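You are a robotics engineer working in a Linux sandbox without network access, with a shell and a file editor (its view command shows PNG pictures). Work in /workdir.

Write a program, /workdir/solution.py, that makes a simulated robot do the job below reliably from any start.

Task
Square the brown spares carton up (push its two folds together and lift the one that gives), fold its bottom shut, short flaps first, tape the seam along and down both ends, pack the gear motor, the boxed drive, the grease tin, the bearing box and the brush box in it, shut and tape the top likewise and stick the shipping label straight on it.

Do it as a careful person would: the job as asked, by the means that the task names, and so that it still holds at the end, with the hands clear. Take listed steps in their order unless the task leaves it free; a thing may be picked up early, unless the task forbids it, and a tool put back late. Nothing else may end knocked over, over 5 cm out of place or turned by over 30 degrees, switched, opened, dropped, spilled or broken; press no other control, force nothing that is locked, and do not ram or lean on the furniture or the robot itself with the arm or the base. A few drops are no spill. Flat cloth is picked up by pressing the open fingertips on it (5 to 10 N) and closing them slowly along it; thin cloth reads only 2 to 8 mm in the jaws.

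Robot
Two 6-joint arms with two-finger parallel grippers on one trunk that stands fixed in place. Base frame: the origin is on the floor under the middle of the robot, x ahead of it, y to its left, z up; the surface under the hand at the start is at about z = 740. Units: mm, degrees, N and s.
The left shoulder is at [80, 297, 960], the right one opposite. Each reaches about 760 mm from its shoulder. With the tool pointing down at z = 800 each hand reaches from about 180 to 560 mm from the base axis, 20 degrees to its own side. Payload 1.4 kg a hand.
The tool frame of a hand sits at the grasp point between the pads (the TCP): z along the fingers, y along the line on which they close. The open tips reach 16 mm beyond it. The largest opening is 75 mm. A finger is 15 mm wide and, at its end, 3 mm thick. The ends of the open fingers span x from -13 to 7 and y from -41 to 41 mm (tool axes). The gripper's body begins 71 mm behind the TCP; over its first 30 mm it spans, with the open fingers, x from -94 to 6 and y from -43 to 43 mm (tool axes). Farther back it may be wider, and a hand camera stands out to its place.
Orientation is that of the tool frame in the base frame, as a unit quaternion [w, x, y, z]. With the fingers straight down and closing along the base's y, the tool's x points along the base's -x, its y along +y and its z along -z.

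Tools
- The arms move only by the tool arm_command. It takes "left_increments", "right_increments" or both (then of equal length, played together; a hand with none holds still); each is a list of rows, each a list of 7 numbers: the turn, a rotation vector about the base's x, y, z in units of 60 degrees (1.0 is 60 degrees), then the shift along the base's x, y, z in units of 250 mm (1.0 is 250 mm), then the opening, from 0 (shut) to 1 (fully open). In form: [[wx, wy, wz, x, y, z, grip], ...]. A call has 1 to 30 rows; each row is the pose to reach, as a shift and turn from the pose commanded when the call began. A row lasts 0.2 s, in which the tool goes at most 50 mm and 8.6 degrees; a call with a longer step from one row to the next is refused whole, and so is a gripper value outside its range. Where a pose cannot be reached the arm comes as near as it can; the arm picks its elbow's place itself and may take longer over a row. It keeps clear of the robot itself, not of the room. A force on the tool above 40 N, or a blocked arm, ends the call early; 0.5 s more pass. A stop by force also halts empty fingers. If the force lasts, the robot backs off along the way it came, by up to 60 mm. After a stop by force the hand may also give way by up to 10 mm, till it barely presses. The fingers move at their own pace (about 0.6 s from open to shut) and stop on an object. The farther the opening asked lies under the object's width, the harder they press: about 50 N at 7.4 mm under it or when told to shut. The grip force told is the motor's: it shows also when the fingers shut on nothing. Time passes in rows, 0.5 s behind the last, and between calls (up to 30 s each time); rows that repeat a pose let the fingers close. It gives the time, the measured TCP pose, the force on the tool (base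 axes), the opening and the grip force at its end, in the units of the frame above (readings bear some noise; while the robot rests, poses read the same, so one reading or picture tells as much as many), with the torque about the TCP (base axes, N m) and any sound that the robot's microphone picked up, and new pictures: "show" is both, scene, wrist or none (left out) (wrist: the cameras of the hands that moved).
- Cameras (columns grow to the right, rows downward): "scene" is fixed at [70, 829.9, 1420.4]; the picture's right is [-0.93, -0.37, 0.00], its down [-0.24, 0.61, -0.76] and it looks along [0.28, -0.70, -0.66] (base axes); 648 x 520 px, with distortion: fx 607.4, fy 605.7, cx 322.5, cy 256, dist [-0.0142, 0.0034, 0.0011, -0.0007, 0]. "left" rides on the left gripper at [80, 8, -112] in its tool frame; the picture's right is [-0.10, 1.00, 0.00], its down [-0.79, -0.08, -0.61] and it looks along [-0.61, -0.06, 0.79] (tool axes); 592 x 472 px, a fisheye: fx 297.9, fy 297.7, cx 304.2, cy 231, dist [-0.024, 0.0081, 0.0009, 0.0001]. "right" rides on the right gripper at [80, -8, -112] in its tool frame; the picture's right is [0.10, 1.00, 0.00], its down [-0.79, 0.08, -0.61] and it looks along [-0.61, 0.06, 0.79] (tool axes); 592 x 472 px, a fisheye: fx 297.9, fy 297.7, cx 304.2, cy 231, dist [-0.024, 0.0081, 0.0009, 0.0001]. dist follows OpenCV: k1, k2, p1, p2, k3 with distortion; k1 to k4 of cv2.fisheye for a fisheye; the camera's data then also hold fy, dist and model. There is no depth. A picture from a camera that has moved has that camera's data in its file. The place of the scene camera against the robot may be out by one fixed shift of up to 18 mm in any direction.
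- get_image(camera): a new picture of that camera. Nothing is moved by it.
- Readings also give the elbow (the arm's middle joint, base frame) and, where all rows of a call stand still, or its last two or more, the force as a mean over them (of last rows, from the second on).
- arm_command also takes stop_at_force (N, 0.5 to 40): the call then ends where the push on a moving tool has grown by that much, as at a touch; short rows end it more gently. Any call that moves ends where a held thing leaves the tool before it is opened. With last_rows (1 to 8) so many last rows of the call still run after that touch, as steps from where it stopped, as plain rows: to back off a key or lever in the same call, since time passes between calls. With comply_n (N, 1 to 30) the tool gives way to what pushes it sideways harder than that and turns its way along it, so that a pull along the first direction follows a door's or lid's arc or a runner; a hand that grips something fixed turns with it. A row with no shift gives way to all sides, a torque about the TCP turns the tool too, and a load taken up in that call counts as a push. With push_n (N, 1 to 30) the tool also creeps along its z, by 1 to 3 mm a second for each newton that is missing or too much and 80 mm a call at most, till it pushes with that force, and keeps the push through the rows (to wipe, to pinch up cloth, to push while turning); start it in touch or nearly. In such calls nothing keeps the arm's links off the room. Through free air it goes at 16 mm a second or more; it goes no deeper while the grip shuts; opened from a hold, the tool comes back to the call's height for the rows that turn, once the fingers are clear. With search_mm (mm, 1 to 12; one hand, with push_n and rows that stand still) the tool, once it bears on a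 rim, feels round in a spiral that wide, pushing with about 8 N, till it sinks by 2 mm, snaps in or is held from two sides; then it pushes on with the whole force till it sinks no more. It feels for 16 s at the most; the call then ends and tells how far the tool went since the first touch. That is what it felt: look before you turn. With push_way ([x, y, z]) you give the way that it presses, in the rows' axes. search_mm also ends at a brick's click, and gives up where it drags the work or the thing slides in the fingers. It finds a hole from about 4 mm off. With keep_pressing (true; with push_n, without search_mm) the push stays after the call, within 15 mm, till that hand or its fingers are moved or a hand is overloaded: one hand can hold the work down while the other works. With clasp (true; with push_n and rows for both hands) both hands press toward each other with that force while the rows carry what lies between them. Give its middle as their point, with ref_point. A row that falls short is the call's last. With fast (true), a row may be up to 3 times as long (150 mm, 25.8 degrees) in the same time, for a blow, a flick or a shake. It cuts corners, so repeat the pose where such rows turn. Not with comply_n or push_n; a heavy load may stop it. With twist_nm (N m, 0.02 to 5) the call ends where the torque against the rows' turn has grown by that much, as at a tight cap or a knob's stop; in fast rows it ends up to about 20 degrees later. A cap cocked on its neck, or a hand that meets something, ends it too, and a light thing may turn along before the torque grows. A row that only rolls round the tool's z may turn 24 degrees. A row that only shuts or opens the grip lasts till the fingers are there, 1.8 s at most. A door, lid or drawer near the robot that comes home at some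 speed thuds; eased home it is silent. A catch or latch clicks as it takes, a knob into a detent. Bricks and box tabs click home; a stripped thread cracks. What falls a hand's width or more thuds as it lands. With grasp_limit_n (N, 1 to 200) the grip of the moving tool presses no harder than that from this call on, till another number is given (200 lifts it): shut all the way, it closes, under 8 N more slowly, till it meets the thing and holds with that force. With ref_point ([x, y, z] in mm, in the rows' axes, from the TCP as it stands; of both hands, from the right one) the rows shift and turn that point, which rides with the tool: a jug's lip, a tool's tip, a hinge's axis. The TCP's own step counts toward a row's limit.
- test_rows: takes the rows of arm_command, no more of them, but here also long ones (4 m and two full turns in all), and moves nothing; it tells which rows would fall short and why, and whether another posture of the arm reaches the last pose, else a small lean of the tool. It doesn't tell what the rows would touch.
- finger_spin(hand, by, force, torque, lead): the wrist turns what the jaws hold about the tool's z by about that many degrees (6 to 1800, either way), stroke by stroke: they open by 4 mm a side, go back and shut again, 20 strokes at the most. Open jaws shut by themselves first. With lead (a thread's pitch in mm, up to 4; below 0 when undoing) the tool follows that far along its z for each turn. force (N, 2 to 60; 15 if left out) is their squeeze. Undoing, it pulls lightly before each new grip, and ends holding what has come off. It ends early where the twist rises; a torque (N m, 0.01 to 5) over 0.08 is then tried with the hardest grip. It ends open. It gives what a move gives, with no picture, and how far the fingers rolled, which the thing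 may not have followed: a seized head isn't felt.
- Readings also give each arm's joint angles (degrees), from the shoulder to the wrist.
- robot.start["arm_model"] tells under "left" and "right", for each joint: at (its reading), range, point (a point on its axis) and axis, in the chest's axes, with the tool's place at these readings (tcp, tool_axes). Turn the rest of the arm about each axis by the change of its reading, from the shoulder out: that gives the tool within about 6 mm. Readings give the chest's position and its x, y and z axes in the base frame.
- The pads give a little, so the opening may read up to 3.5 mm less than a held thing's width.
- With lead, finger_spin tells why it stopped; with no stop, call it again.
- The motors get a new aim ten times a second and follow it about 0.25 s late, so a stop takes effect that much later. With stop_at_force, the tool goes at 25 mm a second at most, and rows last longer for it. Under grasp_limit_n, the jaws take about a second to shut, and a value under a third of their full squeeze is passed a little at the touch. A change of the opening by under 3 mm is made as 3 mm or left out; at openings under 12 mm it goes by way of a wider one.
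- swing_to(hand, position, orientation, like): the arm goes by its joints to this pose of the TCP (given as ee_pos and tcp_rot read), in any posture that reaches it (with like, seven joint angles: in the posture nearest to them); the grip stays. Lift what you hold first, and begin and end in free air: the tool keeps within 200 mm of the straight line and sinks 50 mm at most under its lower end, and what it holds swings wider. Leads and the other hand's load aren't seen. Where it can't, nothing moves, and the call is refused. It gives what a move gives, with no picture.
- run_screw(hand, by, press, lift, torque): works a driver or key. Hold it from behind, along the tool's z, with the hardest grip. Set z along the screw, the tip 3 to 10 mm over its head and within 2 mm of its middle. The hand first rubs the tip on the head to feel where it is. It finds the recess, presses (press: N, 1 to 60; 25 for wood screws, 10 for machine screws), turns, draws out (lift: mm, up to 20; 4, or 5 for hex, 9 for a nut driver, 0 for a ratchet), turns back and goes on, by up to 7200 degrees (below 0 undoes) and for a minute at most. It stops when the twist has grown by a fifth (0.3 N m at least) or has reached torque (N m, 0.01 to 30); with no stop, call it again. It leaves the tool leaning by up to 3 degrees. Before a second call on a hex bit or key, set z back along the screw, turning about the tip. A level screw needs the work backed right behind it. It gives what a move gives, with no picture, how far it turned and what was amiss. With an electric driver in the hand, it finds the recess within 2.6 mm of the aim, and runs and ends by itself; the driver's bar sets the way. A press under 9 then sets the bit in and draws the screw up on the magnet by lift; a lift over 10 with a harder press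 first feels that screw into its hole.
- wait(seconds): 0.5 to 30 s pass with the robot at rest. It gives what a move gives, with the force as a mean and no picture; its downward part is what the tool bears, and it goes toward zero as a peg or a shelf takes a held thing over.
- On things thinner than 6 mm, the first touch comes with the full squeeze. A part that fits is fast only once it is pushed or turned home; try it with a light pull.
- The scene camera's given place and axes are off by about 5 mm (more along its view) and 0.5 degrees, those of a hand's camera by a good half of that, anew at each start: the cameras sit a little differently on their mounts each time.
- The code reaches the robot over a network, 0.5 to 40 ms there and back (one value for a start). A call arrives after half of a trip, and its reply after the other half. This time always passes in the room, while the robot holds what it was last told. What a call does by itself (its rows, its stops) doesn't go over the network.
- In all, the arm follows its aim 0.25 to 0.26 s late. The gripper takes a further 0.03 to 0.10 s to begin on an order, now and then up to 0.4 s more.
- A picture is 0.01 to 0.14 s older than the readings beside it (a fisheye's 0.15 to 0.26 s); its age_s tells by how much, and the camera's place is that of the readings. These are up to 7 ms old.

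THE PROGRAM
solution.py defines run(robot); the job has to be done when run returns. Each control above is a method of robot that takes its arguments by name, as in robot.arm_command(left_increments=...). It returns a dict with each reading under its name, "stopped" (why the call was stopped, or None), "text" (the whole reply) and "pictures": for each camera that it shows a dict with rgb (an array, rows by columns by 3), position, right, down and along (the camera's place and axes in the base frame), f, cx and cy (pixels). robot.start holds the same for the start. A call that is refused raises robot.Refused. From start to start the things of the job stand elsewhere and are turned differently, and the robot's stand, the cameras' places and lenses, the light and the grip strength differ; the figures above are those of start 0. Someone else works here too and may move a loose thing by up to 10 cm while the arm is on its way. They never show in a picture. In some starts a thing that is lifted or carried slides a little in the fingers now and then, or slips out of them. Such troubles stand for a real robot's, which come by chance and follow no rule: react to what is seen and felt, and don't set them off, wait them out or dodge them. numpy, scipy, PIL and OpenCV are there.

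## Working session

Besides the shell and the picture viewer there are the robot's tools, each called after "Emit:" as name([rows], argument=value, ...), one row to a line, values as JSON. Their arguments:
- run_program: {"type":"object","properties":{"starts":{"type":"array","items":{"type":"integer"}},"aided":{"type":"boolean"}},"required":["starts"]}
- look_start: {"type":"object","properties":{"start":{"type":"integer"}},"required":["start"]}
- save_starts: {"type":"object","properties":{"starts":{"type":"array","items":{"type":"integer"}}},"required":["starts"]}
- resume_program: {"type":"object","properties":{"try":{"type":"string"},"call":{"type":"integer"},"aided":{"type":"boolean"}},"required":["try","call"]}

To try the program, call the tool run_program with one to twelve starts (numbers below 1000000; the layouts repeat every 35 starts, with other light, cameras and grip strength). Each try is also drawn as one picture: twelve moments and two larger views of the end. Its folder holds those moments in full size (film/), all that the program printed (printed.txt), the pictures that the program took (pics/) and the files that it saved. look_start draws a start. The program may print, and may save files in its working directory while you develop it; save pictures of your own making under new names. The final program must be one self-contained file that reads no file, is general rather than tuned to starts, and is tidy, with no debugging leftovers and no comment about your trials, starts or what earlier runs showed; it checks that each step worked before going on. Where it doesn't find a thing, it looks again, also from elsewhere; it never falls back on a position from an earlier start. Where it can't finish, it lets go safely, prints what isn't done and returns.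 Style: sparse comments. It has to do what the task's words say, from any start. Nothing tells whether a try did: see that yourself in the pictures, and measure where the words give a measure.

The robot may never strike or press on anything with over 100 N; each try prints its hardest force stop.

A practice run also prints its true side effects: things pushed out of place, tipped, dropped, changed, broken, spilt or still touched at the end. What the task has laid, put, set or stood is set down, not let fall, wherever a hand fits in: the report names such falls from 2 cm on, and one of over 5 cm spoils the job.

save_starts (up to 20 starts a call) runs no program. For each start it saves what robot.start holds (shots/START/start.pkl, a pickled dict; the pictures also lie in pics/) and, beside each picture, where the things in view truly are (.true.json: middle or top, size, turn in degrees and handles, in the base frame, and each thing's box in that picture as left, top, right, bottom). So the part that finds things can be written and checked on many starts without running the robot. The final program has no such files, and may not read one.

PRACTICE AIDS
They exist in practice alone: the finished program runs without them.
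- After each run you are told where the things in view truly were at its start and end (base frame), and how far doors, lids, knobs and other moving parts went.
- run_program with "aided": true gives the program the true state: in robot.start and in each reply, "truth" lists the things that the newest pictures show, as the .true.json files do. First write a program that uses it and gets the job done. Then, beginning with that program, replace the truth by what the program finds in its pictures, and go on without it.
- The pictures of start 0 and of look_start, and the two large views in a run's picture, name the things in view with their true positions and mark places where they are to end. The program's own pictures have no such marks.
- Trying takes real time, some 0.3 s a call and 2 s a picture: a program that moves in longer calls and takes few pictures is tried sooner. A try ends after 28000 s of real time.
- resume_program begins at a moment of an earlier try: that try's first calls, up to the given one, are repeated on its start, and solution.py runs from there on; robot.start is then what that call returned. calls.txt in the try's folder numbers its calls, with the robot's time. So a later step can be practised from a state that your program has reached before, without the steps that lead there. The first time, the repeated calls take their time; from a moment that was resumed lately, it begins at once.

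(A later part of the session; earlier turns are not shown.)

```bash
cd /workdir/src; sed -n 1,420p job.py
```

```text
class Job:
    def __init__(self, robot):
        self.arms = Arms(robot)
        self.things, self.corner, self.packed = {}, None, []
        self.gun_home = self.gun_grip = self.first_grip = self.label_grip = None
        self.guesses = []  # how else the carton may lie, should the move that is under way fail
        self.load = None  # the hand that holds a loose thing, the thing as it lay, and a way to put it back

    @property
    def carton(self):
        return self.things['carton']

    def boxes(self, *skip):
        rear = block(self.corner + vec(720, 700, 0), 0, (400, 2000, 240))
        return [rear] + [box for name, thing in self.things.items() if name not in skip for box in thing.boxes()]

    def travel(self, skip=(), loads=None, **goals):
        self.arms.travel(goals, self.boxes(*skip), loads)

    def best(self, hand, poses, lo, hi, opening=0, skip=(), cost=None, enough=15, extra=(), load=None):
        """The choice within bounds for which a run of poses is easiest to take."""
        boxes = TRUNK + self.boxes(*skip) + list(extra)
        balls = hand_balls(opening) if load is None else np.vstack([hand_balls(opening), load])

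        def score(x):
            return np.minimum(ease(hand, *poses(x), balls, boxes).min(-1), enough) - (cost(x) if cost else 0)

        x = search(score, lo, hi, size=120)[0]
        return x, ease(hand, *poses(x[None]), balls, boxes).min()

    # Looking

    def views(self, *hands):
        return [View(self.arms.picture(h)) for h in hands]

    def survey(self):
        views = []
        for az, r, z, tilt in ((0, 110, 1135, 10), (20, 170, 1150, 18), (-14, 200, 1155, 20), (5, 270, 1130, 28), (-30, 150, 1140, 15)):
            goals = {}
            for h in HANDS:
                R = aimed(az * SIDE[h], tilt)
                goals[h] = vec(60, 300 * SIDE[h], z) + r * heading(az * SIDE[h]) - R @ CAMERA[h], R, 0
            self.arms.travel(goals, [])
            views += self.views(*HANDS)
            flat = len(views) > 4 and find(views, 'flat carton', [], 1)
            if flat:
                self.corner, self.things = find_all(flat)
                if len(self.things) == len(LOOKS):
                    return self.arms.calibration.learn(flat)
        found, self.things = [thing.name for thing in self.things.values()], {}
        raise Failed('not found: ' + ', '.join(name for name in LOOKS if name not in found))

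    def look(self, target, far, tilt, swing, hands=HANDS):
        """Views of a point, each hand's from its own side."""
        goals = {}
        for h in hands:
            az = azimuth(target - vec(100, 400 * SIDE[h], 0)) + swing * SIDE[h]
            goals[h] = self.arms.viewpoint(h, target, self.boxes(), az, tilt, far, goals.get(OTHER[h]))
        self.travel(**goals)
        return self.views(*hands)

    def others(self, name):
        return [box for other, thing in self.things.items() if other != name for box in thing.boxes()]

    def update_carton(self, views):
        fits = []
        for guess in [self.carton] + self.guesses[::-1]:
            fits += filter(None, [fit_carton(views, guess, self.others('carton'))])
            if fits and fits[-1].support()[1] > .8:
                break
        if not fits:
            return False
        fit = max(fits, key=lambda fit: fit.support()[0])
        self.things['carton'], self.guesses = fit.thing, []
        if fit.support()[1] > .75:
            self.arms.calibration.learn(fit)
        fit.settled()
        return True

    def confirm_carton(self, within, hands=HANDS):
        """A last look from where the hands are."""
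        before = self.carton
        self.update_carton(self.views(*hands))
        if norm(self.carton.centre - before.centre) > within:
            raise Failed('the carton has moved')
        return self.carton

    def see_carton(self):
        c = self.carton
        target = c.lid() if c.name == 'carton' else c.at(-35, 0, .7 * SIZES[c.name][2])
        for far, tilt, swing in ((400 if c.name == 'lying carton' else 340, 38, 0), (430, 28, 25), (400, 45, -20)):
            views = self.look(target, far, tilt, swing)
            if self.update_carton(views):
                c = self.carton
                if c.name == 'carton' and (c.taped or is_taped(views, c)):
                    c.taped, c.labelled, c.flaps[:] = True, is_labelled(views, c), 90
                return
        raise Failed('the carton is not as it should be')

    def spot(self, name, views, within=130):
        """Brings the place of a loose thing up to date. Tells whether it was seen."""
        old = self.things[name]
        fit = find(views, name, self.others(name), norm(GRID - old.centre) < within, old)
        if fit:
            self.things[name] = Thing(name, fit.thing.centre, old.az + wrap(fit.thing.az - old.az, LOOKS[name][2]))
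        return bool(fit)

    def confirm(self, name, hand, within):
        before = self.things[name]
        seen, now = self.spot(name, self.views(hand)), self.things[name]
        if not seen or norm(now.centre - before.centre) > within or abs(wrap(now.az - before.az, 180)) > 18:
            raise Failed('the %s is not where it was' % name)

    def find_again(self, name):
        place = self.things[name].centre
        hands = [h for h in HANDS if SIDE[h] * place[1] > -100]
        return any(self.spot(name, self.look(place, *view, hands), within)
                   for within, *view in ((150, 300, 20, 0), (350, 380, 30, 35), (550, 380, 25, -35)))

    def work_place(self, ahead=385):
        """The spot nearest the middle of both arms' reach where the carton can be turned."""
        boxes = self.boxes('carton') + (self.gun_home.boxes() if self.gun_home else [])

        def score(x):
            p = vec(x[:, 0], x[:, 1], TABLE + 10)
            return np.minimum(gaps(p, 165, boxes), 0) + 3 * np.minimum(on_table(p, self.corner) - 105, 0) - .3 * norm(x - (ahead, 0))

        return vec(*search(score, (300, -150), (600, 200))[0], TABLE)

    # Squaring

    def slide_flat(self):
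        """Drags the flat carton under two fingertips to where both hands have room at its folds."""
        arms, boxes = self.arms, TRUNK + self.boxes('carton')
        rim, share = marked(self.carton.boxes(), edge_marks(self.carton.boxes(), 25)) - self.carton.centre, np.linspace(0, 1, 5)[:, None]
        rim = rim[rim[:, 2] > 5]

        def score(x):
            flat = self.carton
            centre, A = vec(x[:, :1], x[:, 1:2], TABLE), rot(Z, x[:, 2:3])
            rooms = [ease(h, centre + apply(A, p), A @ R, hand_balls(70 * k), boxes).min(-1)
                     for k, h in enumerate(HANDS) for p, R in [fold_poses(h, x[:, 3 + 2 * k:5 + 2 * k])]]
            swept = (flat.centre + share * (centre - flat.centre))[:, :, None] + rim @ np.swapaxes(rot(Z, share.T * (x[:, 2:3] - flat.az)), -1, -2)
            clear = gaps(swept, 0, boxes[len(TRUNK):]).min(-1)
            rooms += [clear[:, -1], clear.min(1) - clear[:, 0] + 25, on_table(centre[:, 0], self.corner) - 85]
            return -np.maximum(20 - np.array(rooms), 0).sum(0) - np.abs(x - (385, 0, 0, *FOLD_CHOICE[2] * 2)) @ (.05, .02, .15, .2, .1, .2, .1)

        x, room = search(score, (300, -200, -30, *FOLD_CHOICE[0] * 2), (600, 200, 30, *FOLD_CHOICE[1] * 2), size=180, rounds=12)
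        goal = Thing('flat carton', x, x[2])
        along = np.clip(400 - (x[0] + self.carton.centre[0]) / 2, -40, 45)
        self.note('slide', x, room, 'from', self.carton.centre[:2], self.carton.az)

        def at(place, up=0, press=0, drag=0):
            points = [[flat.at(along, 135 * SIDE[h], 10 + up) for flat in (place, self.carton, goal)] for h in HANDS]
            return [pushing(h, p, aimed(place.az - 15 * SIDE[h], 6), drag * unit(end - start) * ramp(norm(end - start), 0, 30) - press * Z) for h, (p, start, end) in zip(HANDS, points)]

        for _ in range(3):
            flat = self.carton
            if norm(flat.centre - goal.centre) < 16 and abs(flat.az - goal.az) < 5:
                return
            self.travel(**dict(zip(HANDS, at(flat, 45))))
            self.confirm_carton(25)
            arms.both([at(flat, 10), at(flat, 0, 8)], speed=50)
            arms.both([at(flat, 0, 8, 3), at(goal, 0, 8, 3)], speed=50)
            self.note('dragged', [(arms.tip(h) - goal.centre) @ rot(Z, goal.az) for h in HANDS])
            arms.both([at(goal), at(goal, 45)], speed=60)
            self.things['carton'] = goal
            self.see_carton()

    def square(self):
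        """The left fingertips stop one fold. A right pad pushes and lifts the other, and bends the tube well past square."""
        self.slide_flat()
        arms, flat = self.arms, self.carton

        def choose(hand, opening):
            def poses(x):
                p, R = fold_poses(hand, x)
                return flat.centre + p @ rot(Z, flat.az).T, rot(Z, flat.az) @ R

            return self.best(hand, poses, *FOLD_CHOICE[:2], opening, ['carton'], lambda x: np.abs(x - FOLD_CHOICE[2]) @ (.2, .15))

        (x, room), (y, more) = choose('left', 0), choose('right', 70)
        self.note('square', x, room, y, more)
        A, C = vec(x[1], 206, 0), vec(y[1], -208, 0)

        def waypoint(hand, point, R, force):
            turn = rot(Z, flat.az)
            return pushing(hand, flat.at(*point), turn @ R, turn @ force, 70 / 75 * (hand == 'right'))

        def at(angle, push, press=0, stand=10, by=0 * Z):
            way = vec(0, cos(.41 * angle), -sin(.41 * angle))
            return (waypoint('left', *stopping(angle, x[0], A + by), -push * way * Y - stand * Z),
                    waypoint('right', *lifting(angle, y[0], C + by), push * way - press * Z))

        def tips():
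            return (np.stack([arms.tip('left'), arms.tip('right') - 35 * arms.pose('right')[1][:, 1]]) - flat.centre) @ rot(Z, flat.az)

        self.travel(**dict(zip(HANDS, at(2, 0, 0, 0, 70 * Z))))
        flat = self.confirm_carton(25)
        arms.both([at(2, 0, 0, 0, 20 * Z)], speed=80)
        arms.both([at(2, 0, 4, 8)], speed=30)
        A, floor = tips()
        for height in (8, 6, 10, 4):  # the pad's edge has to meet the fold between its two layers, or the carton stays flat
            C = floor + height * Z
            arms.track({'right': at(2, 0)[1]}, within=1, tries=2, most=3)
            arms.shift('right', 42 * heading(flat.az + 90), speed=35)
            A, C = tips()
            arms.both([at(2, 7)], speed=50)
            span = norm(np.subtract(*tips()))
            arms.both([at(*stage) for stage in ((3, 12), (4.5, 17), (4.5, 22), (7, 22), (11, 22), (18, 17), (30, 10), (45, 7))], speed=40)
            self.note('opened', height, span, span - norm(np.subtract(*tips())))
            if span - norm(np.subtract(*tips())) > 14:
                break
            arms.both([at(14, 7), at(2, 4), at(2, 0)], speed=60)
        else:
            raise Failed('the carton does not open')
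        self.guesses = [flat, Lying('tube', flat.at(0, 77), flat.az)]
        arms.both([at(65, 5), at(88, 3.5)], speed=60)
        shift = float(np.clip((self.work_place() - flat.at(0, 77)) @ heading(flat.az + 90), -170, -50)) * Y
        arms.both([at(88, 3.5, 0, 0, 10 * Z), at(88, 3.5, 0, 0, 10 * Z + shift), at(90, 3, 9, 0, shift)], speed=70)
        self.things['carton'] = Lying('tube', flat.at(*(77 * Y + shift)), flat.az)
        self.watch('shifted')
        arms.move({'left': [at(90, 0, 0, 0, shift + by)[0] for by in ((0, 30, 25), (-40, 60, 200), (-60, 150, 220))]}, speed=180)
        arms.move({'right': [at(*stage, by=shift)[1] for stage in ((100, 2.5, 8), (112, 1.5, 7), (124, 1, 7), (136, 1, 8))]}, speed=60)
        self.watch('over')
        arms.ask('wait', seconds=8)
        arms.move({'right': [at(angle, 0, press, by=shift)[1] for angle, press in ((124, 3), (112, 2), (100, 1), (88, 0))]
                   + [at(88, 0, by=shift + vec(0, -25, 60))[1]]}, speed=80)
        self.guesses = []
        self.see_carton()

    def stand_up(self):
        """Tips the lying tube over its far end by its upper long flap, so that its bottom comes up."""
        arms, tube, place = self.arms, self.carton, self.work_place()
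        pivots = tube.at(131), place - HALF[1] * X
        # Each stage: the tube's tilt, the share of the way, the lift, the flap's bend, and how far the fingers are over its edge.
        tilt, share, lift, bend, depth = np.array([(0, 0, 0, 32, -32), (0, 0, 0, 32, 18), (15, 0, 0, 17, 18), (31, 0, 0, 0, 18), (31, 0, 25, 0, 18),
                                                   (50, .5, 25, 0, 18), (70, 1, 25, 0, 18), (70, 1, 0, 0, 18), (80, 1, 0, 0, 18), (90, 1, 0, 0, 18),
                                                   (90, 1, 0, 0, -28)], float).T[..., None]

        def poses(x, s):
            A = rot(Z, tube.az * (1 - share[:, 0])) @ rot(Y, tilt[:, 0])
            F = A @ rot(Y, bend[:, 0])
            aside = s * (x[:, 1:] + (18 - depth.T) * sin(x[:, :1]))
            p = pivots[0] + share * (pivots[1] - pivots[0]) + lift * Z + apply(A, vec(-262, aside, 165))
            return p + depth * F[..., 0], F @ rot(Z, -s * x[:, :1]) @ frame(X, s * Y)

        options = {h: self.best(h, partial(poses, s=SIDE[h]), (0, -25), (60, 60), 60, ['carton'], lambda x: np.abs(x - (30, 0)) @ (.1, .15)) for h in HANDS}
        hand = max(HANDS, key=lambda h: options[h][1] - .1 * options[h][0][1])
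        self.note('stand', options)
        way = list(zip(*(a[0] for a in poses(options[hand][0][None], SIDE[hand]))))
        self.rest(OTHER[hand])
        self.travel(**{hand: (*way[0], .8)})
        arms.move({hand: [(*way[1], .8), (*way[1], .5), (*way[2], .35), (*way[3], .2)]}, speed=70)
        self.pinch(hand)
        self.guesses = [Carton(place, 90, STANDING)]
        arms.move({hand: [(*pose, 0) for pose in way[4:7]]}, speed=80)
        arms.move({hand: [(*pose, 0) for pose in way[7:10]]}, speed=50)
        self.release(hand, way[10], self.guesses[0])

    def pinch(self, *hands):
        self.arms.move({h: [(*self.arms.aim(h)[:2], 0)] for h in hands}, hold=3, grasp_limit_n=200)
        if not all(1.2 < self.arms.opening(h) < 6 for h in hands):
            raise Failed('no flap between the fingers at %.1f mm' % self.arms.opening(hands[0]))

    def release(self, hand, away, carton):
        """Lets go of the carton where it has been set down, and looks at it."""
        self.things['carton'], self.guesses = carton, []
        self.arms.grip(hand, .5)
        self.arms.move({hand: [(*away, .5)]})
        self.see_carton()

    def rest(self, *hands):
        goals = {}
        for h in hands:
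            goals[h] = vec(290, 290 * SIDE[h], 1040), aimed(-15 * SIDE[h], 25), 0
        self.travel(**goals)

    def turn_carton(self, az, ahead):
        """Carries the carton by an upright long flap to the work place, with its seam toward az."""
        arms, c, place = self.arms, self.carton, self.work_place(ahead)
        share = np.linspace(0, 1, 7)
        skew, along = (g.reshape(-1, 1) for g in np.meshgrid(np.arange(-10, 56, 5.0), np.arange(-45, 46, 15.0)))
        boxes, options = TRUNK + self.boxes('carton'), []
        for hand, k, back, by in product(HANDS, (1, 3), (0, 180), wrap(az - c.az, 180) + vec(-180, 0, 180)):
            if abs(by) < 125:
                p = c.centre + share[:, None] * (place - c.centre) + apply(rot(Z, by * share), c.crease(k) - c.centre + 60 * Z + along[..., None] * c.out(0))
                R = aimed(c.az + back + by * share, skew)
                room = np.minimum(ease(hand, p + 12 * Z, R, hand_balls(50), boxes).min(-1), ease(hand, p[:, 0], R[:, 0], PALM, c.boxes()))
                room = np.minimum(room, joints_for(hand, p[:, ::6] + 50 * Z, R[:, ::6])[1].min(-1) + 5)
                score = np.minimum(room, 15) - .08 * np.abs(along[:, 0]) - .02 * abs(by) - .03 * np.abs(skew[:, 0])
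                i = score.argmax()
                options.append((score[i], hand, p[i], R[i], by))
        score, hand, p, R, by = max(options, key=lambda option: option[0])
        self.note('turn', score, hand, by)
        self.rest(OTHER[hand])
        self.travel(**{hand: (p[0] + 50 * Z, R[0], .65)})
        arms.move({hand: [(p[0], R[0], .65)]}, speed=70)
        self.pinch(hand)
        self.guesses = [Carton(c.centre + f * (place - c.centre), wrap(c.az + f * by - 45, 180) + 45, c.hinge, c.flaps) for f in (.33, .67, 1)]
        arms.move({hand: [(a + 14 * Z, b, 0) for a, b in zip(p, R)]}, speed=80, turn=30)
        arms.move({hand: [(p[-1], R[-1], 0)]}, speed=30)
        self.release(hand, (p[-1] + 50 * Z, R[-1]), self.guesses[-1])

    # Folding

    def fork(self, hand, x, inward, up, lean):
        """Open jaws at a hand's flap: the upper fingertip folds it, the lower one centres the carton from outside the wall."""
        c, s = self.carton, SIDE[hand]
        k = c.facing(s * Y)
        S = aimed(azimuth(-c.out(k)), lean, -90 * s)
        R = S @ rot(-Y, x[:, 1:])
        upper = c.crease(k) - inward[:, None] * c.out(k) + up[:, None] * Z + x[:, :1, None] * S[..., 0]
        return upper - TIP * R[..., 2] - 38 * R[..., 1] * np.sign(R[..., 2:, 1]), R

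    def fold_pair(self, deep, dwell=.5):
        """Folds the flaps to the left and right together, as far as the last of the given stages, and lets go."""
        arms, c = self.arms, self.carton
        splayed = bool(c.flaps[[c.facing(Y), c.facing(-Y)]].min() < -12)
        there = [(-72, 50, 45)] * splayed + [(-30, 50, 45), (0, 48, 45), (28, 47, 45), (48, 42, 45), (54, 20, 42)] + deep
        stages = np.array(there + deep[-2::-1] + [(52, 15, 38), (40, 50, 42), (5, 80, 42), (-35, 85, 45)], float)
        boxes = TRUNK + self.boxes('carton') + [box for k in range(4) if k % 2 != c.facing(Y) % 2 for box in c.boxes()[2 * k:2 * k + 2]]

        def score(x):
            room = [ease(h, *self.fork(h, x[:, (0, 1 + i)], *stages.T), hand_balls(75), boxes).min(-1) for i, h in enumerate(HANDS)]
            return np.minimum(np.minimum(*room), 14) - np.abs(x - (15, 0, 0)) @ (.08, .08, .08)

        x, room = search(score, (0, -10, -10), (50, 30, 30), size=60, rounds=5)
        self.note('fork', x, room)
        ways = {h: [(p, R, 1) for p, R in zip(*(a[0] for a in self.fork(h, x[None, (0, 1 + i)], *stages.T)))] for i, h in enumerate(HANDS)}
        last = len(there) - 1
        self.travel(**{h: way[0] for h, way in ways.items()})
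        arms.move({h: way[1:2] for h, way in ways.items()}, speed=70)
        for k in range(2, last):
            arms.track({h: way[k] for h, way in ways.items()}, tries=1)
        arms.track({h: way[last] for h, way in ways.items()}, within=2.5, tries=4)
        arms.ask('wait', seconds=dwell)
        self.watch('over')
        arms.move({h: way[last + 1:] for h, way in ways.items()}, speed=90)

    def fold_short(self):
        self.fold_pair([(54, 0, 35), (48, -24, 27), (44, -33, 23) if self.packed else (34, -44, 19)], 5)
        self.carton.flaps[::2] = 88
        self.see_carton()

    def bending(self, hand, stages, lo, hi, best):
        """Poses for pinching the flap on a hand's side, at stages (the flap's angle, the distance from its crease)."""
        c, s = self.carton, SIDE[hand]
        k = c.facing(s * Y)
        angle, up = np.array(stages, float).T
        F = rot(Z, c.az + 90 * k) @ rot(-Y, angle)

        def poses(x):
            return c.crease(k) + apply(F, vec(0, s * x[:, 1:], up)), F @ aimed(-90 * s, x[:, :1])

        x, room = self.best(hand, poses, lo, hi, 30, ['carton'], lambda x: np.abs(x - best) @ (.1, .1))
        self.note('bend', x, room)
        return list(zip(*(a[0] for a in poses(x[None]))))

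    def start_long_flap(self):
        """Bends the left long flap over the short ones, while the right hand's open fingers between them hold both down."""
        arms, c = self.arms, self.carton
        k = c.facing(Y)
        bent = Carton(c.centre, c.az, c.hinge, 30 * (np.arange(4) == k)).boxes()

        def poses(x):
            return tipped(c.at(0, 0, c.hinge - TABLE + vec(105, 25, -17)) - x[:, 1:, None] * c.out(k), aimed(azimuth(c.out(k)), x[:, :1]).repeat(3, 1))[:2]

        x, room = self.best('right', poses, (15, 0), (35, 30), 75, ['carton'], extra=bent[2:4] + bent[6:], enough=30)
        self.note('start', x, room)
        hold = [(p, R, 1) for p, R in zip(*(a[0] for a in poses(x[None])))]
        way = self.bending('left', [(0, 120), (0, 62), (28, 62), (42, 62), (57, 62), (28, 62), (28, 125)], (45, 75), (60, 95), (52, 90))

        def go(stages, grip):
            arms.move({'left': [(*way[k], grip) for k in stages]}, speed=70, turn=25)

        self.travel(right=hold[0], left=(*way[0], .6))
        go([1], .6)
        self.pinch('left')
        arms.move({'right': hold[1:]}, speed=50)
        self.watch('wedged')
        go([2], 0)
        self.watch('started')
        arms.move({'right': [hold[1], hold[0], (hold[0][0] - 110 * c.out(k) + 20 * Z, *hold[0][1:])]}, speed=100)
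        go([3, 4], 0)
        self.watch('bent')
        go([5], 0)
        go([5, 6], .4)
        c.flaps[k] = 30
        self.see_carton()

    def fold_long(self):
        self.fold_pair([(55, 10, 38), (55, 2, 35)])
        self.carton.flaps[1::2] = 50
        self.see_carton()

    def pinning(self, along, force=0, up=0):
        """The left hand's open fingers on both long flaps."""
        c = self.carton
        return pushing('left', c.lid(along, 0, up), aimed(c.az, 29), -force * Z, 1)

    def hold_shut(self):
        arms = self.arms
        self.travel(left=self.pinning(-50, up=75))
        for height in (45, 22, 5, 2):
            arms.track({'left': self.pinning(-50, up=height)}, tries=1)
        arms.move({'left': [self.pinning(-50, 20)]}, speed=40)
        self.carton.flaps[:] = 90
        self.watch('held')

    # Taping

    def holding(self, roller, G, force=0 * Z, weight=GUN_WEIGHT, grip=0):
        """The right hand's waypoint for a place of the gun's roller and a direction of its axes."""
        loads = (force, roller), (weight * Z, roller + G @ (GUN_MASS - ROLLER))
        return (*pressing('right', roller + G @ (HANDLE - ROLLER), G @ self.gun_grip, *loads), grip)

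    def gun_load(self):
```

```bash
cd /workdir/src; sed -n 420,942p job.py
```

```text
    def gun_load(self):
        return {'right': np.column_stack([(GUN_BALLS[:, :3] - HANDLE) @ self.gun_grip, GUN_BALLS[:, 3]])}

    def carrying_grip(self):
        gun = self.things['tape gun']
        lean = self.best('right', lambda x: (gun.at(*HANDLE) + vec(0, 90)[:, None] * Z + 0 * x[..., None], aimed(gun.az + vec(0, 0), x)),
                         [20], [45], 52, ['tape gun'], lambda x: .1 * x[:, 0], 12)[0][0]
        return aimed(0, lean)

    def take_gun(self, grip):
        arms, self.gun_grip = self.arms, grip

        def at(lift, weight, opening):
            gun = self.things['tape gun']
            return self.holding(gun.at(*ROLLER) + lift * Z, rot(Z, gun.az), weight=weight, grip=opening)

        self.travel(right=at(90, 0, .7))
        self.confirm('tape gun', 'right', 30)
        arms.move({'right': [at(60, 0, .7), at(0, 0, .7)]}, speed=70)
        arms.track({'right': at(0, 0, .7)}, within=2, tries=1, most=3)
        if not 17 < arms.grip('right', 0, hold=3, grasp_limit_n=200) < 27:
            raise Failed('the gun is not between the fingers')
        self.watch('gripped', 'right')
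        way, gun = [at(5, GUN_WEIGHT, 0), at(80, GUN_WEIGHT, 0)], self.things.pop('tape gun')
        self.gun_home, self.load = self.gun_home or gun, ('right', gun, partial(self.put_gun, gun))
        arms.move({'right': way}, speed=80)
        return gun

    def put_gun(self, place):
        def at(lift, weight=GUN_WEIGHT, opening=0):
            return self.holding(place.at(*ROLLER) + lift * Z, rot(Z, place.az), weight=weight, grip=opening)

        self.travel(right=at(80), loads=self.gun_load())
        self.arms.move({'right': [at(12)]}, speed=90)
        self.arms.move({'right': [at(0), at(0, 0)]}, speed=35)
        self.things['tape gun'], self.load = place, None
        self.arms.grip('right', .7)
        self.arms.move({'right': [at(90, 0, .7)]})
        self.confirm('tape gun', 'right', 40)

    def parking_place(self, grip):
        """Where the gun can be laid down with the given grip and taken again with the working one."""
        work, boxes = self.work_place(), self.boxes('tape gun', 'carton')

        def score(x):
            G = rot(Z, x[:, 2:])
            centre = vec(x[:, :1], x[:, 1:2], TABLE)
            balls = centre + apply(G, GUN_BALLS[:, :3])
            handle = centre + apply(G, HANDLE) + vec(0, 90)[:, None] * Z
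            reach = [ease('right', handle, (G @ g).repeat(2, 1), hand_balls(52), TRUNK + boxes).min(-1) for g in (grip, WORKING_GRIP)]
            clear = gaps(balls, GUN_BALLS[:, 3], boxes).min(-1)
            apart = (norm((balls - work)[..., :2]) - GUN_BALLS[:, 3]).min(-1) - 165
            inside = on_table(balls[:, 5:], self.corner).min(-1) - 20
            rooms = np.stack([2.5 * reach[0], 2.5 * reach[1], clear, apart, inside])
            return np.minimum(rooms.min(0), 30) + .1 * np.minimum(rooms, 70).sum(0)

        x, room = search(score, (200, -750, -150), (700, -100, 130), size=480)
        self.note('park', x, room)
        return Thing('tape gun', x, x[2])

    def gun_ready(self):
        gun = self.things['tape gun']
        R = rot(Z, gun.az + vec(0, 0)) @ WORKING_GRIP
        return ease('right', gun.at(*HANDLE) + vec(0, 0, (0, 90)), R, hand_balls(52), TRUNK + self.boxes('tape gun')).min() > 2

    def turn_gun(self):
        """Lays the gun down turned, because the hand can take the working grip only from there."""
        grip = self.carrying_grip()
        place = self.parking_place(grip)
        self.first_grip = grip if self.first_grip is None else self.first_grip
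        self.take_gun(grip)
        self.put_gun(place)

    def roller_miss(self, roller):
        """Where the left camera sees the roller, less where it is thought to be; in the carton's axes."""
        c, (view,) = self.carton, self.views('left')
        fit = Fit([view], c, (4, 4, 1.5, .5, .5, .5, .5, .5), others=self.others('carton')).refine((15, 10, 7) + FINE)
        miss = tape_end(fit.settled()[0], fit.thing.lid(*roller), rot(Z, fit.thing.az))
        if miss is None:
            raise Failed('the roller is not to be seen')
        return miss

    def tape(self):
        """Tapes up the far end, along the seam and down the near end, where tipping the gun cuts the tape."""
        if not self.gun_ready():
            self.turn_gun()
        place = self.take_gun(WORKING_GRIP)
        self.hold_shut()
        arms, c = self.arms, self.carton
        A, wall = rot(Z, c.az), HALF[0] + ROLLER_RADIUS
        miss = np.zeros(3)  # how far the roller is off its place in the hand, in the gun's axes

        def at(along, up, tilt, push=0, press=0):
            G = A @ rot(-Y, tilt) @ np.column_stack([-Z, X, -Y])
            return self.holding(c.lid(along, 0, up) - G @ miss, G, A @ vec(push, 0, -press))

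        def roller():
            p, R = arms.pose('right')
            return (p + R @ WORKING_GRIP.T @ (ROLLER - HANDLE + miss) - c.lid()) @ A

        def go(*stages, speed=35, **how):
            arms.move({'right': [at(*stage) for stage in stages]}, speed=speed, **how)
            self.note(np.array(stages[-1]), roller(), miss)

        def correct(by):
            miss[:] += WORKING_GRIP @ arms.pose('right')[1].T @ A @ by

        def feel(axis, distance):
            correct((distance - roller() @ axis) * axis)

        self.travel(right=at(140, 40, 0), loads=self.gun_load())
        correct(self.roller_miss(roller()))
        go((160, 10, 0), (160, -40, 0), speed=80)
        go((wall, -40, 0, -6))
        feel(X, wall)
        go((wall, -40, 0, -8), hold=2)
        self.watch('wall')
        go((wall, 0, 0, -6), (wall + 2, 32, 0), (104, 30, 5), (102, 13, 8, 0, 7))
        feel(Z, 13)
        self.watch('top')
        arms.move({'left': [self.pinning(-85, 14)], 'right': [at(60, 13, 10, 0, 7)]}, speed=35)
        correct(self.roller_miss(roller()) * Y)
        go((32, 13, 12, 0, 7))
        low, lean, pin = aimed(c.az, 41), aimed(c.az - 45, 45), c.lid(25, 35)
        arms.move({'left': [self.pinning(-85), tipped(c.lid(-90, 10, 24), low, 1)]}, speed=60)
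        arms.move({'left': [tipped(c.lid(-90, 150, 35), low), tipped(c.lid(40, 150, 40), lean)]})
        go((-40, 13, 35, 0, 7), (-85, 13, 48, 0, 7))
        feel(Z, 13)
        arms.move({'left': [tipped(pin + 20 * Z, lean), tipped(pin, lean), pushing('left', pin, lean, -20 * Z)]}, speed=70)
        self.watch('pinned')
        go((-120, 13, 48, 0, 6))
        for beyond in (-158, -170, -182):
            go((beyond, 13 if beyond == -158 else 0, 48), (beyond, -18, 48))
            if roller()[2] < -8:
                break
        go((-wall, -18, 48, 5))
        feel(X, -wall)
        go((-wall, -47, 48, 6))
        go((-wall, -43, 26, 6), turn=15, hold=1)
        self.watch('cut')
        go((-165, -40, 30), (-175, 0, 40), (-160, 45, 40), speed=60)
        arms.move({'left': [tipped(pin + 20 * Z, lean), tipped(pin + 80 * Z + 100 * A[:, 1], lean)]})
        self.put_gun(place)
        self.see_carton()

    def gun_is_home(self):
        gun = self.things['tape gun']
        return norm(gun.centre - self.gun_home.centre) < 28 and abs(wrap(gun.az - self.gun_home.az)) < 15

    def return_gun(self):
        self.rest('left')
        self.take_gun(WORKING_GRIP if self.first_grip is None else self.first_grip)
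        self.put_gun(self.gun_home)

    # Labelling

    def take_label(self):
        """Pinches the end that sticks out of the feeder, with one finger above and one below, and draws the label off."""
        arms, c, feeder = self.arms, self.carton, self.things['label feeder']

        def poses(x):
            points = np.stack([feeder.at(-69, 0, 75), feeder.at(-190, 0, 125), c.at(-37, LABEL_ASIDE, 120), c.at(-90, LABEL_ASIDE, 190)])
            return tipped(points, aimed(vec(feeder.az, feeder.az, c.az, c.az), x[:, :1], 90 * np.sign(x[:, 1:])))[:2]

        x, room = self.best('left', poses, (42, -1), (52, 1), 45, ['label feeder', 'carton'], lambda x: .2 * np.abs(x[:, 0] - 48) - x[:, 1])
        self.note('label', x, room)
        self.label_grip = aimed(0, x[0], 90 * np.sign(x[1]))

        def at(along, up, grip):
            feeder = self.things['label feeder']
            return tipped(feeder.at(along, 0, 75 + up), rot(Z, feeder.az) @ self.label_grip, grip)

        self.rest('right')
        self.travel(left=at(-135, 10, .6))
        for along in (-98, -69):
            self.confirm('label feeder', 'left', 25)
            arms.move({'left': [at(along, 2, .6)]}, speed=40)
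        arms.track({'left': at(-69, 2, .6)}, within=2, tries=1, most=3)
        arms.move({'left': [at(-67, 10, 0)]}, hold=3, grasp_limit_n=200)
        arms.move({'left': [at(-90, 16, 0), at(-130, 22, 0), at(-190, 50, 0), at(-190, 130, 0)]}, speed=60)

    def stick_label(self):
        """Sets the hanging label's far end on the carton, and lowers the rest about that end."""
        self.take_label()
        arms = self.arms

        def at(slope, grip=0, back=0, up=0):
            c = self.carton
            point = c.lid(36 - 76 * cos(slope) - back, LABEL_ASIDE, 16 + 76 * sin(slope) + up)
            return tipped(point, rot(Z, c.az) @ self.label_grip, grip)

        self.travel(left=at(56, up=45), loads={'left': np.array([(x, 0, z, 22) for x in (-20, 20) for z in (40, 90)])})
        self.update_carton(self.views('left'))
        arms.move({'left': [at(56, up=15)]}, speed=50)
        arms.track({'left': at(56, up=12)}, within=1.5, tries=2, most=3)
        arms.move({'left': [at(slope) for slope in (56, 45, 30, 15, 0)]}, speed=30)
        arms.grip('left', .2)
        arms.move({'left': [at(0, .2, 15, 4), at(0, .2, 45, 20), at(0, .2, 55, 70)]}, speed=35)
        self.see_carton()

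    def rub_label(self):
        arms, c = self.arms, self.carton

        def at(along, grip, force=0, up=0):
            return pushing('left', c.lid(along, LABEL_ASIDE, up), aimed(c.az - 10, 24), -force * Z, grip)

        self.travel(left=at(0, 0, up=40))
        for grip, stops in ((0, (0, 42)), (0, (0, -42)), (.65, (0, 42)), (.65, (0, -42))):
            arms.move({'left': [at(0, grip, up=15), at(0, grip), at(0, grip, 9)]}, speed=50, hold=2)
            arms.move({'left': [at(stops[1], grip, 9)]}, speed=25, hold=3)
            arms.move({'left': [at(stops[1], grip), at(stops[1], grip, up=20)]}, speed=60)
        arms.shift('left', 50 * Z)

    # Turning over

    def lay_down(self):
        """Clasps the carton by a top corner and rolls it over its far edge, so that its open end faces the robot."""
        arms, c, place = self.arms, self.carton, self.work_place()
        u, v = c.out(0), c.out(1)
        start, end = c.at(-96), place + 135 * u + max(0, 140 - on_table(place, self.corner)) * X
        # Each stage: the share of the way, the distance short of the end, the height, and the hands' roll.
        share, back, height, roll = np.array([(0, 0, 162, 0), (.3, 160, 215, 8), (.7, 170, 255, 16), (1, 180, 280, 22), (1, 150, 266, 22),
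                                              (1, 100, 258, 22), (1, 50, 241, 22), (1, 0, 216, 22)], float).T
        pivots = start + share[:, None] * (end - back[:, None] * u - start) + height[:, None] * Z

        def poses(x, s):
            """The pad of the lower finger meets the wall with its edge, which holds and yet lets the carton swing."""
            R = rot(v, x[:, :1] + roll) @ aimed(c.az - 90 * s, x[:, 1:2], -90 * s) @ rot(-Y, x[:, 2:])
            return pivots + s * HALF[1] * v - TIP * R[..., 2] + 37.5 * R[..., 1] * np.sign(R[..., 2:, 1]), R

        ways = {}
        for h in HANDS:
            x, room = self.best(h, lambda x: poses(x, SIDE[h]), (-60, 30, -10), (10, 34, 15), 75, ['carton'],
                                lambda x: np.abs(x - (-30, 32, 4)) @ (.1, .2, .2))
            self.note('clasp', h, x, room)
            ways[SIDE[h]] = h, *(a[0] for a in poses(x[None], SIDE[h]))

        def at(k, gap=0, force=0, up=0):
            return [(*pressing(h, p[k] + gap * s * v + up * Z, R[k], (-force * s * v, pivots[k] + HALF[1] * s * v)), 1) for s, (h, p, R) in ways.items()]

        self.travel(**dict(zip(HANDS, at(0, 40, up=30))))
        arms.both([at(0, 15), at(0), at(0, 0, 8)], speed=50)
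        self.guesses = [Lying('lying carton', end - back * u, c.az) for back in (74, 170)]
        arms.both([at(k, 0, 8) for k in range(1, len(pivots))], speed=65)
        self.watch('laid')
        arms.both([at(-1), at(-1, 30, up=5)], speed=60)
        self.things['carton'], self.guesses = self.guesses[0], [c]
        self.see_carton()

    def set_upright(self):
        """Takes the lying carton by a long flap and stands it on its bottom."""
        arms, c, place = self.arms, self.carton, self.work_place()
        tip, share = vec(0, 0, 10, 27, 45, 63, 80, 90, 90), vec(0, 0, .2, .45, .7, .9, 1, 1, 1)
        height = 118.5 * cos(tip) + 92.5 * sin(tip) + vec(0, *[16] * 7, 0)
        centres = c.centre + share[:, None] * (place - c.centre) + height[:, None] * Z
        roof = [(c.at(0, 0, 235), rot(Z, c.az), vec(92.5, 83.5, 2))]
        boxes, options = TRUNK + self.boxes('carton'), []
        for hand in HANDS:
            def poses(x):
                A = rot(Z, c.az + share * (SIDE[hand] * x[:, 2:] - c.az)) @ rot(Y, tip)
                p, R = centres + apply(A, vec(-76, 81.7 * SIDE[hand], x[:, 1:2])), A @ aimed(0, x[:, :1])
                return np.hstack([p, p[:, (0, -1)] - 50 * R[..., 2][:, (0, -1)]]), np.hstack([R, R[:, (0, -1)]])

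            def score(x):
                p, R = poses(x)
                rooms = [ease(hand, p, R, hand_balls(45), boxes).min(-1), ease(hand, p[:, 0], R[:, 0], hand_balls(45), roof),
                         ease(hand, p[:, 0], R[:, 0], PALM, c.boxes())]
                return np.minimum(np.min(rooms, 0), 15) - np.abs(x - (75, 20, 50)) @ (.05, .02, .02)

            x, room = search(score, (60, -40, 0), (95, 70, 90), size=120)
            options.append((room, hand, *(a[0] for a in poses(x[None])), SIDE[hand] * x[2], x))
        self.note('upright', [(round(o[0]), o[1][0], o[5]) for o in options])
        _, hand, p, R, az = max(options, key=lambda option: option[0])[:5]
        self.rest(OTHER[hand])
        self.travel(**{hand: (p[-2], R[-2], .6)})
        arms.move({hand: [(p[0], R[0], .6)]}, speed=70)
        self.pinch(hand)
        self.guesses = [Lying(c.name, centres[3], c.az + .45 * (az - c.az)), Carton(centres[4], c.az + .7 * (az - c.az), UPRIGHT), Carton(place, az, UPRIGHT)]
        arms.move({hand: [(a, b, 0) for a, b in zip(p[1:-3], R[1:-3])]}, speed=80, turn=28)
        self.watch('hanging')
        arms.move({hand: [(p[-3], R[-3], 0)]}, speed=30)
        self.release(hand, (p[-1], R[-1]), self.guesses[-1])

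    # Packing

    def splay(self):
        """Bends the short flaps outward, both at once, to let a hand and its camera into the carton."""
        arms, c = self.arms, self.carton
        stages = [(0, 115), (0, 66), (-25, 66), (-50, 66), (-74, 66), (-55, 66), (-40, 66), (-40, 120)]
        ways = {h: self.bending(h, stages, (10, -10), (50, 40), (25, 0)) for h in HANDS}

        def go(stages, grip, **how):
            arms.move({h: [(*way[k], grip) for k in stages] for h, way in ways.items()}, **how)

        self.travel(**{h: (*way[0], .6) for h, way in ways.items()})
        go([1], .6, speed=70)
        self.pinch(*HANDS)
        go([2, 3, 4], 0, turn=30)
        self.watch('splayed')
        go([5, 6], 0, turn=30)
        go([6, 7], .4, speed=70)
        c.flaps[::2] = -40
        self.see_carton()

    def grasp(self, thing, turn, lean, offset=0):
        """The tool's pose on one of the goods, in the thing's own axes."""
        R = aimed(turn, lean)
        return heading(turn) * np.asarray(offset)[..., None] + max(8, SIZES[thing.name][2] - 18) * Z - TIP * R[..., 2], R

    def grasp_options(self, thing):
        """For each hand and width to be spanned: the best turn of the tool at each of the LEANS, and the room that it leaves."""
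        length, width, _ = SIZES[thing.name]
        A, boxes = rot(Z, thing.az), TRUNK + self.boxes(thing.name)
        for hand, span in product(HANDS, {width, length}):
            if SIDE[hand] * thing.centre[1] > -60 and span < 60:
                turns = np.arange(0, 360, 15 if thing.name == 'grease tin' else 90 if length == width else 180) + 90.0 * (span != width)
                p, R = self.grasp(thing, turns[:, None], LEANS)
                p, R = thing.centre + apply(A, p), A @ R
                room = np.minimum(*(ease(hand, p - back * R[..., 2], R, hand_balls(span + 20), boxes) for back in (0, 70)))
                sight = p[..., None, :] + np.linspace(.1, .7, 7)[:, None] * apply(R, CAMERA[hand])[..., None, :]
                room = np.minimum(room, gaps(sight, 0, boxes).min(-1) - 8)
                yield hand, span, turns[room.argmax(0)], room.max(0)

    def plan_packing(self, thing):
        """The best grasp and way into the carton."""
        c, (length, width, tall) = self.carton, SIZES[thing.name]
        far = c.out(c.facing(X))
        left = np.cross(Z, far)
        slot = c.centre + SLOTS[thing.name][0] * far + SLOTS[thing.name][1] * left
        packed = [box for other in self.packed for box in other.boxes()]
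        height = vec(0, 30, 70, 110, 150, 195)[:, None]
        plans = []
        for hand, span, turns, outside in self.grasp_options(thing):
            along = length + width - span
            corners = np.array(list(product((-.5, 0, .5), (-.5, .5), (0, 1)))) * (along, span, tall)
            play = max(0, along - 50) / 2.5

            def poses(x):
                lean, offset, ahead, aside, yaw, pitch, roll = x[:, :7].T
                p, R = self.grasp(thing, 0.0, lean, offset * play)
                A = rot(Z, azimuth(-SIDE[hand] * left) + yaw) @ rot(X, roll) @ rot(-Y, pitch)
                low = apply(A[:, None], corners)[..., 2].min(1, keepdims=True)
                foot = slot + ahead[:, None] * far + aside[:, None] * left + (FLOOR - TABLE - low + x[:, 11:]) * Z
                way = (foot + apply(A, p))[:, None] + height * (Z + x[:, None, 7:8] * far + x[:, None, 8:9] * left)
                share = (height[:, 0] / 195) ** 1.5
                B = rot(-left, x[:, 9:10] * share) @ rot(far, x[:, 10:11] * share) @ A[:, None]
                return way, B @ R[:, None], way[:, :, None] + apply(B[:, :, None], (corners - p[:, None])[:, None]), foot, A

            def rooms(x):
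                p, R, load, foot, _ = poses(x)
                walls = (HALF[:2] - 3.6 - np.abs((load[:, :-1] - c.centre) @ rot(Z, c.az))[..., :2]).min((1, 2, 3))
                reach, clear = joints_for(hand, p, R)[1].min(-1), ease(hand, p, R, hand_balls(span + 12), c.boxes(20), False).min(-1)
                others = np.minimum(gaps(load[:, :2], 0, packed).min((1, 2)), 3 + ease(hand, p[:, 0], R[:, 0], hand_balls(span + 12), packed, False))
                return np.stack([np.interp(x[:, 0], LEANS, outside), reach, clear, walls, others]), norm(foot - slot)

            def score(x):
                room, off = rooms(x)
                tilt = np.hypot(x[:, 5], x[:, 6])
                lack = np.maximum(vec(6, 5, 11, 6, 5)[:, None] - room, 0)
                return -lack.sum(0) - .15 * off - .1 * tilt - np.maximum(tilt - 16, 0) - .05 * np.abs(x[:, 4]) - np.abs(x[:, 1]) - .2 * x[:, 11]

            x, value = search(score, (-25, -1, -8, -8, -10, -16, -16, -.3, -.4, -5, -25, 0), (20, 1, 8, 8, 10, 16, 16, .3, .4, 35, 25, 8), rounds=12)
            p, R, _, foot, A = (a[0] for a in poses(x[None]))
            turn = turns[np.abs(LEANS - x[0]).argmin()]
            plans.append(dict(value=value, hand=hand, span=span, grasp=self.grasp(thing, turn, x[0], x[1] * play), way=list(zip(p, R)), x=x,
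                              rooms=rooms(x[None])[0][:, 0], place=Thing(thing.name, foot, azimuth(A[:, 0]) + 90 * (span != width), FLOOR)))
        return max(plans, key=lambda plan: plan['value'])

    def plan_relay(self, thing):
        """A grasp, and a free spot near the arm from which the thing can be taken with upright fingers."""
        plans = []
        for hand, span, turns, room in self.grasp_options(thing):
            value = np.minimum(room, 10) - .05 * np.abs(LEANS)
            k = value.argmax()
            plans.append(dict(value=value[k], hand=hand, span=span, grasp=self.grasp(thing, turns[k], LEANS[k])))
        plan = max(plans, key=lambda plan: plan['value'])
        hand, (p, R), boxes = plan['hand'], plan['grasp'], self.boxes(thing.name)
        base = vec(60, 300 * SIDE[hand], TABLE)

        def poses(x):
            spot, A = base + x[:, :1] * heading(x[:, 1]), rot(Z, x[:, 1] + x[:, 2] - azimuth(-R[:, 0]))
            return spot, spot + apply(A, p), A @ R

        def score(x):
            spot, p, R = poses(x)
            free = gaps(spot + 20 * Z, SIZES[thing.name][0] / 2, boxes)
            room = np.minimum(np.minimum(ease(hand, p, R, hand_balls(75), TRUNK + boxes), free - 15), on_table(spot, self.corner) - 50)
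            return np.minimum(room, 15) + .1 * np.minimum(gaps(spot + 90 * Z, 0, boxes), 120) - .1 * np.abs(x[:, 0] - 330) - .02 * np.abs(x[:, 2])

        x = search(score, (250, -70, -70), (520, 70, 70), size=120)[0]
        spot, p, Q = (a[0] for a in poses(x[None]))
        self.note('relay', plan['value'], x)
        return dict(plan, way=[(p, Q), (p + 30 * Z, Q), (p + 95 * Z, Q)], place=Thing(thing.name, spot, azimuth((Q @ R.T)[:, 0])))

    def carry(self, name, plan):
        """Takes one of the goods and sets it down as planned."""
        arms, hand, planned, (p, R) = self.arms, plan['hand'], self.things[name], plan['grasp']
        wide, size = min(1, (plan['span'] + 22) / 75), vec(*SIZES[name])
        balls = np.column_stack([(vec((-.3, .3), 0, .5) * size - p) @ R, [size[1] * .6] * 2])

        def at(back):
            thing = self.things[name]
            A = rot(Z, planned.az + wrap(thing.az - planned.az, 90) * (name != 'grease tin'))
            return thing.centre + A @ (p - back * R[:, 2]), A @ R

        def put(way, place):
            self.travel(loads={hand: balls}, **{hand: (*way[-1], 0)})
            arms.move({hand: [(*pose, 0) for pose in way[-2:0:-1]]}, speed=80)
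            arms.move({hand: [(*way[0], 0)]}, speed=35)
            self.note('down', arms.pose(hand)[0] - arms.aim(hand)[0])
            self.things[name], self.load, free = place, None, min(1, (arms.opening(hand) + 13) / 75)
            arms.grip(hand, free)
            arms.move({hand: [(*pose, free) for pose in way[1:]]}, speed=90)

        self.rest(OTHER[hand])
        self.travel(**{hand: (*at(75), wide)})
        for back in (32, 0):
            self.confirm(name, hand, 20)
            arms.move({hand: [(*at(back), wide)]}, speed=45)
            if arms.off(hand) > 13:
                raise Failed('the fingers have met the %s' % name)
        arms.track({hand: (*at(0), wide)}, within=2, tries=1, most=3)
        if not 15 < arms.grip(hand, 0, hold=2, grasp_limit_n=SQUEEZE[name]) < plan['span'] + 6:
            raise Failed('the %s is not between the fingers' % name)
        lift = [(at(0)[0] + up * Z, at(0)[1]) for up in (0, 30, 95)]
        thing = self.things.pop(name)
        self.load = hand, thing, partial(put, lift, thing)
        arms.move({hand: [(*lift[-1], 0)]}, speed=90)
        self.note('lifted', arms.opening(hand), arms.pose(hand)[0] - arms.aim(hand)[0])
        put(plan['way'], plan['place'])

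    def pack(self, name):
        plan = self.plan_packing(self.things[name])
        self.note('plan', plan['hand'], plan['value'], plan['rooms'], plan['x'])
        if plan['rooms'][0] < 8 and plan['rooms'].min() < 3:
            self.carry(name, self.plan_relay(self.things[name]))
            plan = self.plan_packing(self.things[name])
            self.note('plan', plan['hand'], plan['value'], plan['rooms'], plan['x'])
        self.carry(name, plan)
        self.packed.append(self.things.pop(name))
        self.see_carton()

    # The course of the job

    def let_go(self):
        """Draws the hands back from whatever they are at, and puts back what one of them still holds."""
        arms, (holder, thing, put_back) = self.arms, self.load or (None, None, None)
        if holder and arms.opening(holder) < 12:
            self.things[thing.name], self.load, holder = Thing(thing.name, arms.tip(holder), thing.az), None, None
        for hand in HANDS:
            (p, R), grip = arms.pose(hand), 0 if hand == holder else min(1, (arms.opening(hand) + 20) / 75)
            up = max(50, self.carton.lid(up=110)[2] - p[2]) if hand == holder and self.carton.name == 'carton' else 50
            with suppress(Failed):
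                arms.move({hand: [(p, R, grip)]}, hold=2)
                arms.move({hand: [(p - 50 * R[:, 2], R, grip), (p - 50 * R[:, 2] + up * Z, R, grip)]}, speed=60)
        if holder:
            with suppress(Failed):
                put_back()
            if self.load and arms.opening(holder) < 12:
                self.let_go()

    def look_again(self, name):
        if self.things:
            self.see_carton()
        if name in self.things and not self.find_again(name):
            c, thing = self.carton, self.things[name]
            if name not in GOODS or gaps(thing.centre, 0, [block(c.centre, c.az, 2 * HALF + Z)]) > 40:
                raise Failed('the %s is not to be found' % name)
            self.packed.append(self.things.pop(name))  # it has left the fingers over the carton

    def attempt(self, action, done=None, name=None):
        """Does a step until it is seen to be done. `name` is the loose thing that it needs."""
        trouble = None
        for _ in range(6):
            try:
                if trouble:
                    self.let_go()
                    self.look_again(name)
                    trouble = None
                if not (done and done()):
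                    action()
                if not done or done():
                    return
            except Failed as failure:
                trouble = failure
                self.note('AGAIN', failure)
        raise Failed(trouble or 'it does not take effect')

    def turning(self, az, ahead):
        def done():
            return abs(wrap(self.carton.az - az, 180)) < 8 and norm(self.carton.centre - self.work_place(ahead)) < 25

        return 'turn the carton', partial(self.turn_carton, az, ahead), done

    def closing(self, end, az):
        def flaps(k):
            return self.carton.flaps[k::2]

        return [('fold the short %s flaps' % end, self.fold_short, lambda: flaps(0).min() > 72),
                self.turning(az, 405),
                ('make the gun ready', self.turn_gun, self.gun_ready, 'tape gun'),
                ('start a long %s flap' % end, self.start_long_flap, lambda: flaps(1).max() > 15),
                ('fold the long %s flaps' % end, self.fold_long, lambda: flaps(1).min() > 33),
                ('tape the ' + end, self.tape, lambda: self.carton.taped, 'tape gun')]

    def steps(self):
        def upright():
            return self.carton.name == 'carton' and self.carton.hinge == UPRIGHT

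        return [('look round', self.survey),
                ('square the carton', self.square, lambda: self.carton.name == 'tube'),
                ('stand the carton up', self.stand_up, lambda: self.carton.name == 'carton'),
                *self.closing('bottom', -20),
                ('lay the carton down', self.lay_down, lambda: self.carton.name == 'lying carton'),
                ('set the carton upright', self.set_upright, upright),
                self.turning(90, 385),
                ('spread the short flaps', self.splay, lambda: self.carton.flaps[::2].max() < -22),
                *[('pack the ' + name, partial(self.pack, name), lambda name=name: name not in self.things, name) for name in GOODS],
                *self.closing('top', -28),
                ('stick the label on', self.stick_label, lambda: self.carton.labelled, 'label feeder'),
                ('rub the label down', self.rub_label),
                ('put the gun back', self.return_gun, self.gun_is_home, 'tape gun'),
                ('clear the hands', partial(self.rest, *HANDS))]
```

Emit:
resume_program(try="106_start16", call=399, aided=true)

```text
start 16: the program ran to its end; ended at 730 s after 15 calls; force stops 1, the hardest at 45 N; side effects: so carton back top is still touched; so carton front top is still touched; picture: runs/107_start16/film.png
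truly, at the start (base frame, mm): brown spares carton middle [435.0, 130.0, 742.0], turned -90.0 degrees; gear motor middle [392.0, -408.0, 760.0], turned -58.0 degrees; brown spares carton inside top [390.0, 130.0, 823.0], turned -90.0 degrees; boxed drive middle [354.0, 391.0, 756.0], turned 95.0 degrees; grease tin middle [510.0, -429.0, 760.0], turned -61.0 degrees; bearing box middle [428.0, 328.0, 754.0], turned 93.0 degrees; brush box middle [653.0, 195.0, 751.0], turned -176.0 degrees; shipping label middle [555.0, 345.0, 815.0], turned -90.0 degrees; brown spares carton left bottom flap middle [348.0, 165.0, 748.0], turned to 0.0 degrees (shut 90.0, open 0.0); brown spares carton front bottom flap middle [344.0, 130.0, 742.0], turned to 0.0 degrees (shut 90.0, open 0.0); brown spares carton left wall middle [435.0, 165.0, 748.0], turned to 2.0 degrees (shut 90.0, open 0.0); brown spares carton left top flap middle [522.0, 165.0, 748.0], turned to 0.0 degrees (shut 90.0, open 0.0); brown spares carton front top flap middle [526.0, 130.0, 742.0], turned to 0.0 degrees (shut 90.0, open 0.0); brown spares carton back bottom flap middle [344.0, -30.0, 751.0], turned to 0.0 degrees (shut 90.0, open 0.0); label feeder middle [581.0, 345.0, 777.0], turned -90.0 degrees; brown spares carton back wall middle [435.0, -30.0, 751.0], turned to 178.0 degrees (shut 90.0, open 0.0)
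truly, at the end (base frame, mm): brown spares carton middle [470.0, 68.0, 792.0], turned -39.0 degrees; grease tin middle [449.0, -64.0, 767.0], turned 113.0 degrees; shipping label middle [555.0, 345.0, 815.0], turned -90.0 degrees; brown spares carton front top flap middle [458.0, 53.0, 879.0], turned to 27.9 degrees (shut 90.0, open 0.0); brown spares carton back top flap middle [371.0, -61.0, 884.0], turned to 1.3 degrees (shut 90.0, open 0.0); brown spares carton back wall middle [370.0, -62.0, 792.0], turned to 91.3 degrees (shut 90.0, open 0.0); brown spares carton left top flap middle [361.0, 51.0, 841.0], turned to 86.8 degrees (shut 90.0, open 0.0); brown spares carton right top flap middle [479.0, -45.0, 845.0], turned to 82.1 degrees (shut 90.0, open 0.0); brown spares carton left wall middle [329.0, 76.0, 792.0], turned to 88.7 degrees (shut 90.0, open 0.0); brown spares carton right wall middle [511.0, -70.0, 792.0], turned to 88.7 degrees (shut 90.0, open 0.0); label feeder middle [581.0, 345.0, 777.0], turned -90.0 degrees; leaflet middle [829.0, 0.0, 873.0], turned -90.0 degrees
truly, parts that move: brown spares carton left bottom flap turns from 90 (shut) to 0 (open) degrees: 0 at the start, 0 to 151.4 on the way, 89.7 at the end; brown spares carton front bottom flap turns from 90 (shut) to 0 (open) degrees: 0 at the start, -6.1 to 90.3 on the way, 90 at the end; brown spares carton left wall turns from 90 (shut) to 0 (open) degrees: 2 at the start, 2 to 135 on the way, 88.7 at the end; brown spares carton left top flap turns from 90 (shut) to 0 (open) degrees: 0 at the start, -73.3 to 129.2 on the way, 86.8 at the end; brown spares carton front top flap turns from 90 (shut) to 0 (open) degrees: 0 at the start, -0.2 to 55.7 on the way, 27.9 at the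 end; brown spares carton back bottom flap turns from 90 (shut) to 0 (open) degrees: 0 at the start, -2.7 to 90.3 on the way, 90 at the end; brown spares carton back wall turns from 90 (shut) to 0 (open) degrees: 178 at the start, 45 to 178 on the way, 91.3 at the end; brown spares carton right bottom flap turns from 90 (shut) to 0 (open) degrees: -0 at the start, -0 to 143 on the way, 89.7 at the end
AGAIN t=730 fold the long top flaps stopped in row 4 (right hand): the force on the tool passed its limit at 45 N (the readings are from after the ['fold_long:1312', 'fold_pair:1254', 'track:2020']
FAILED fold the long top flaps out of patience ['attempt:1822', 'note:1943']
```

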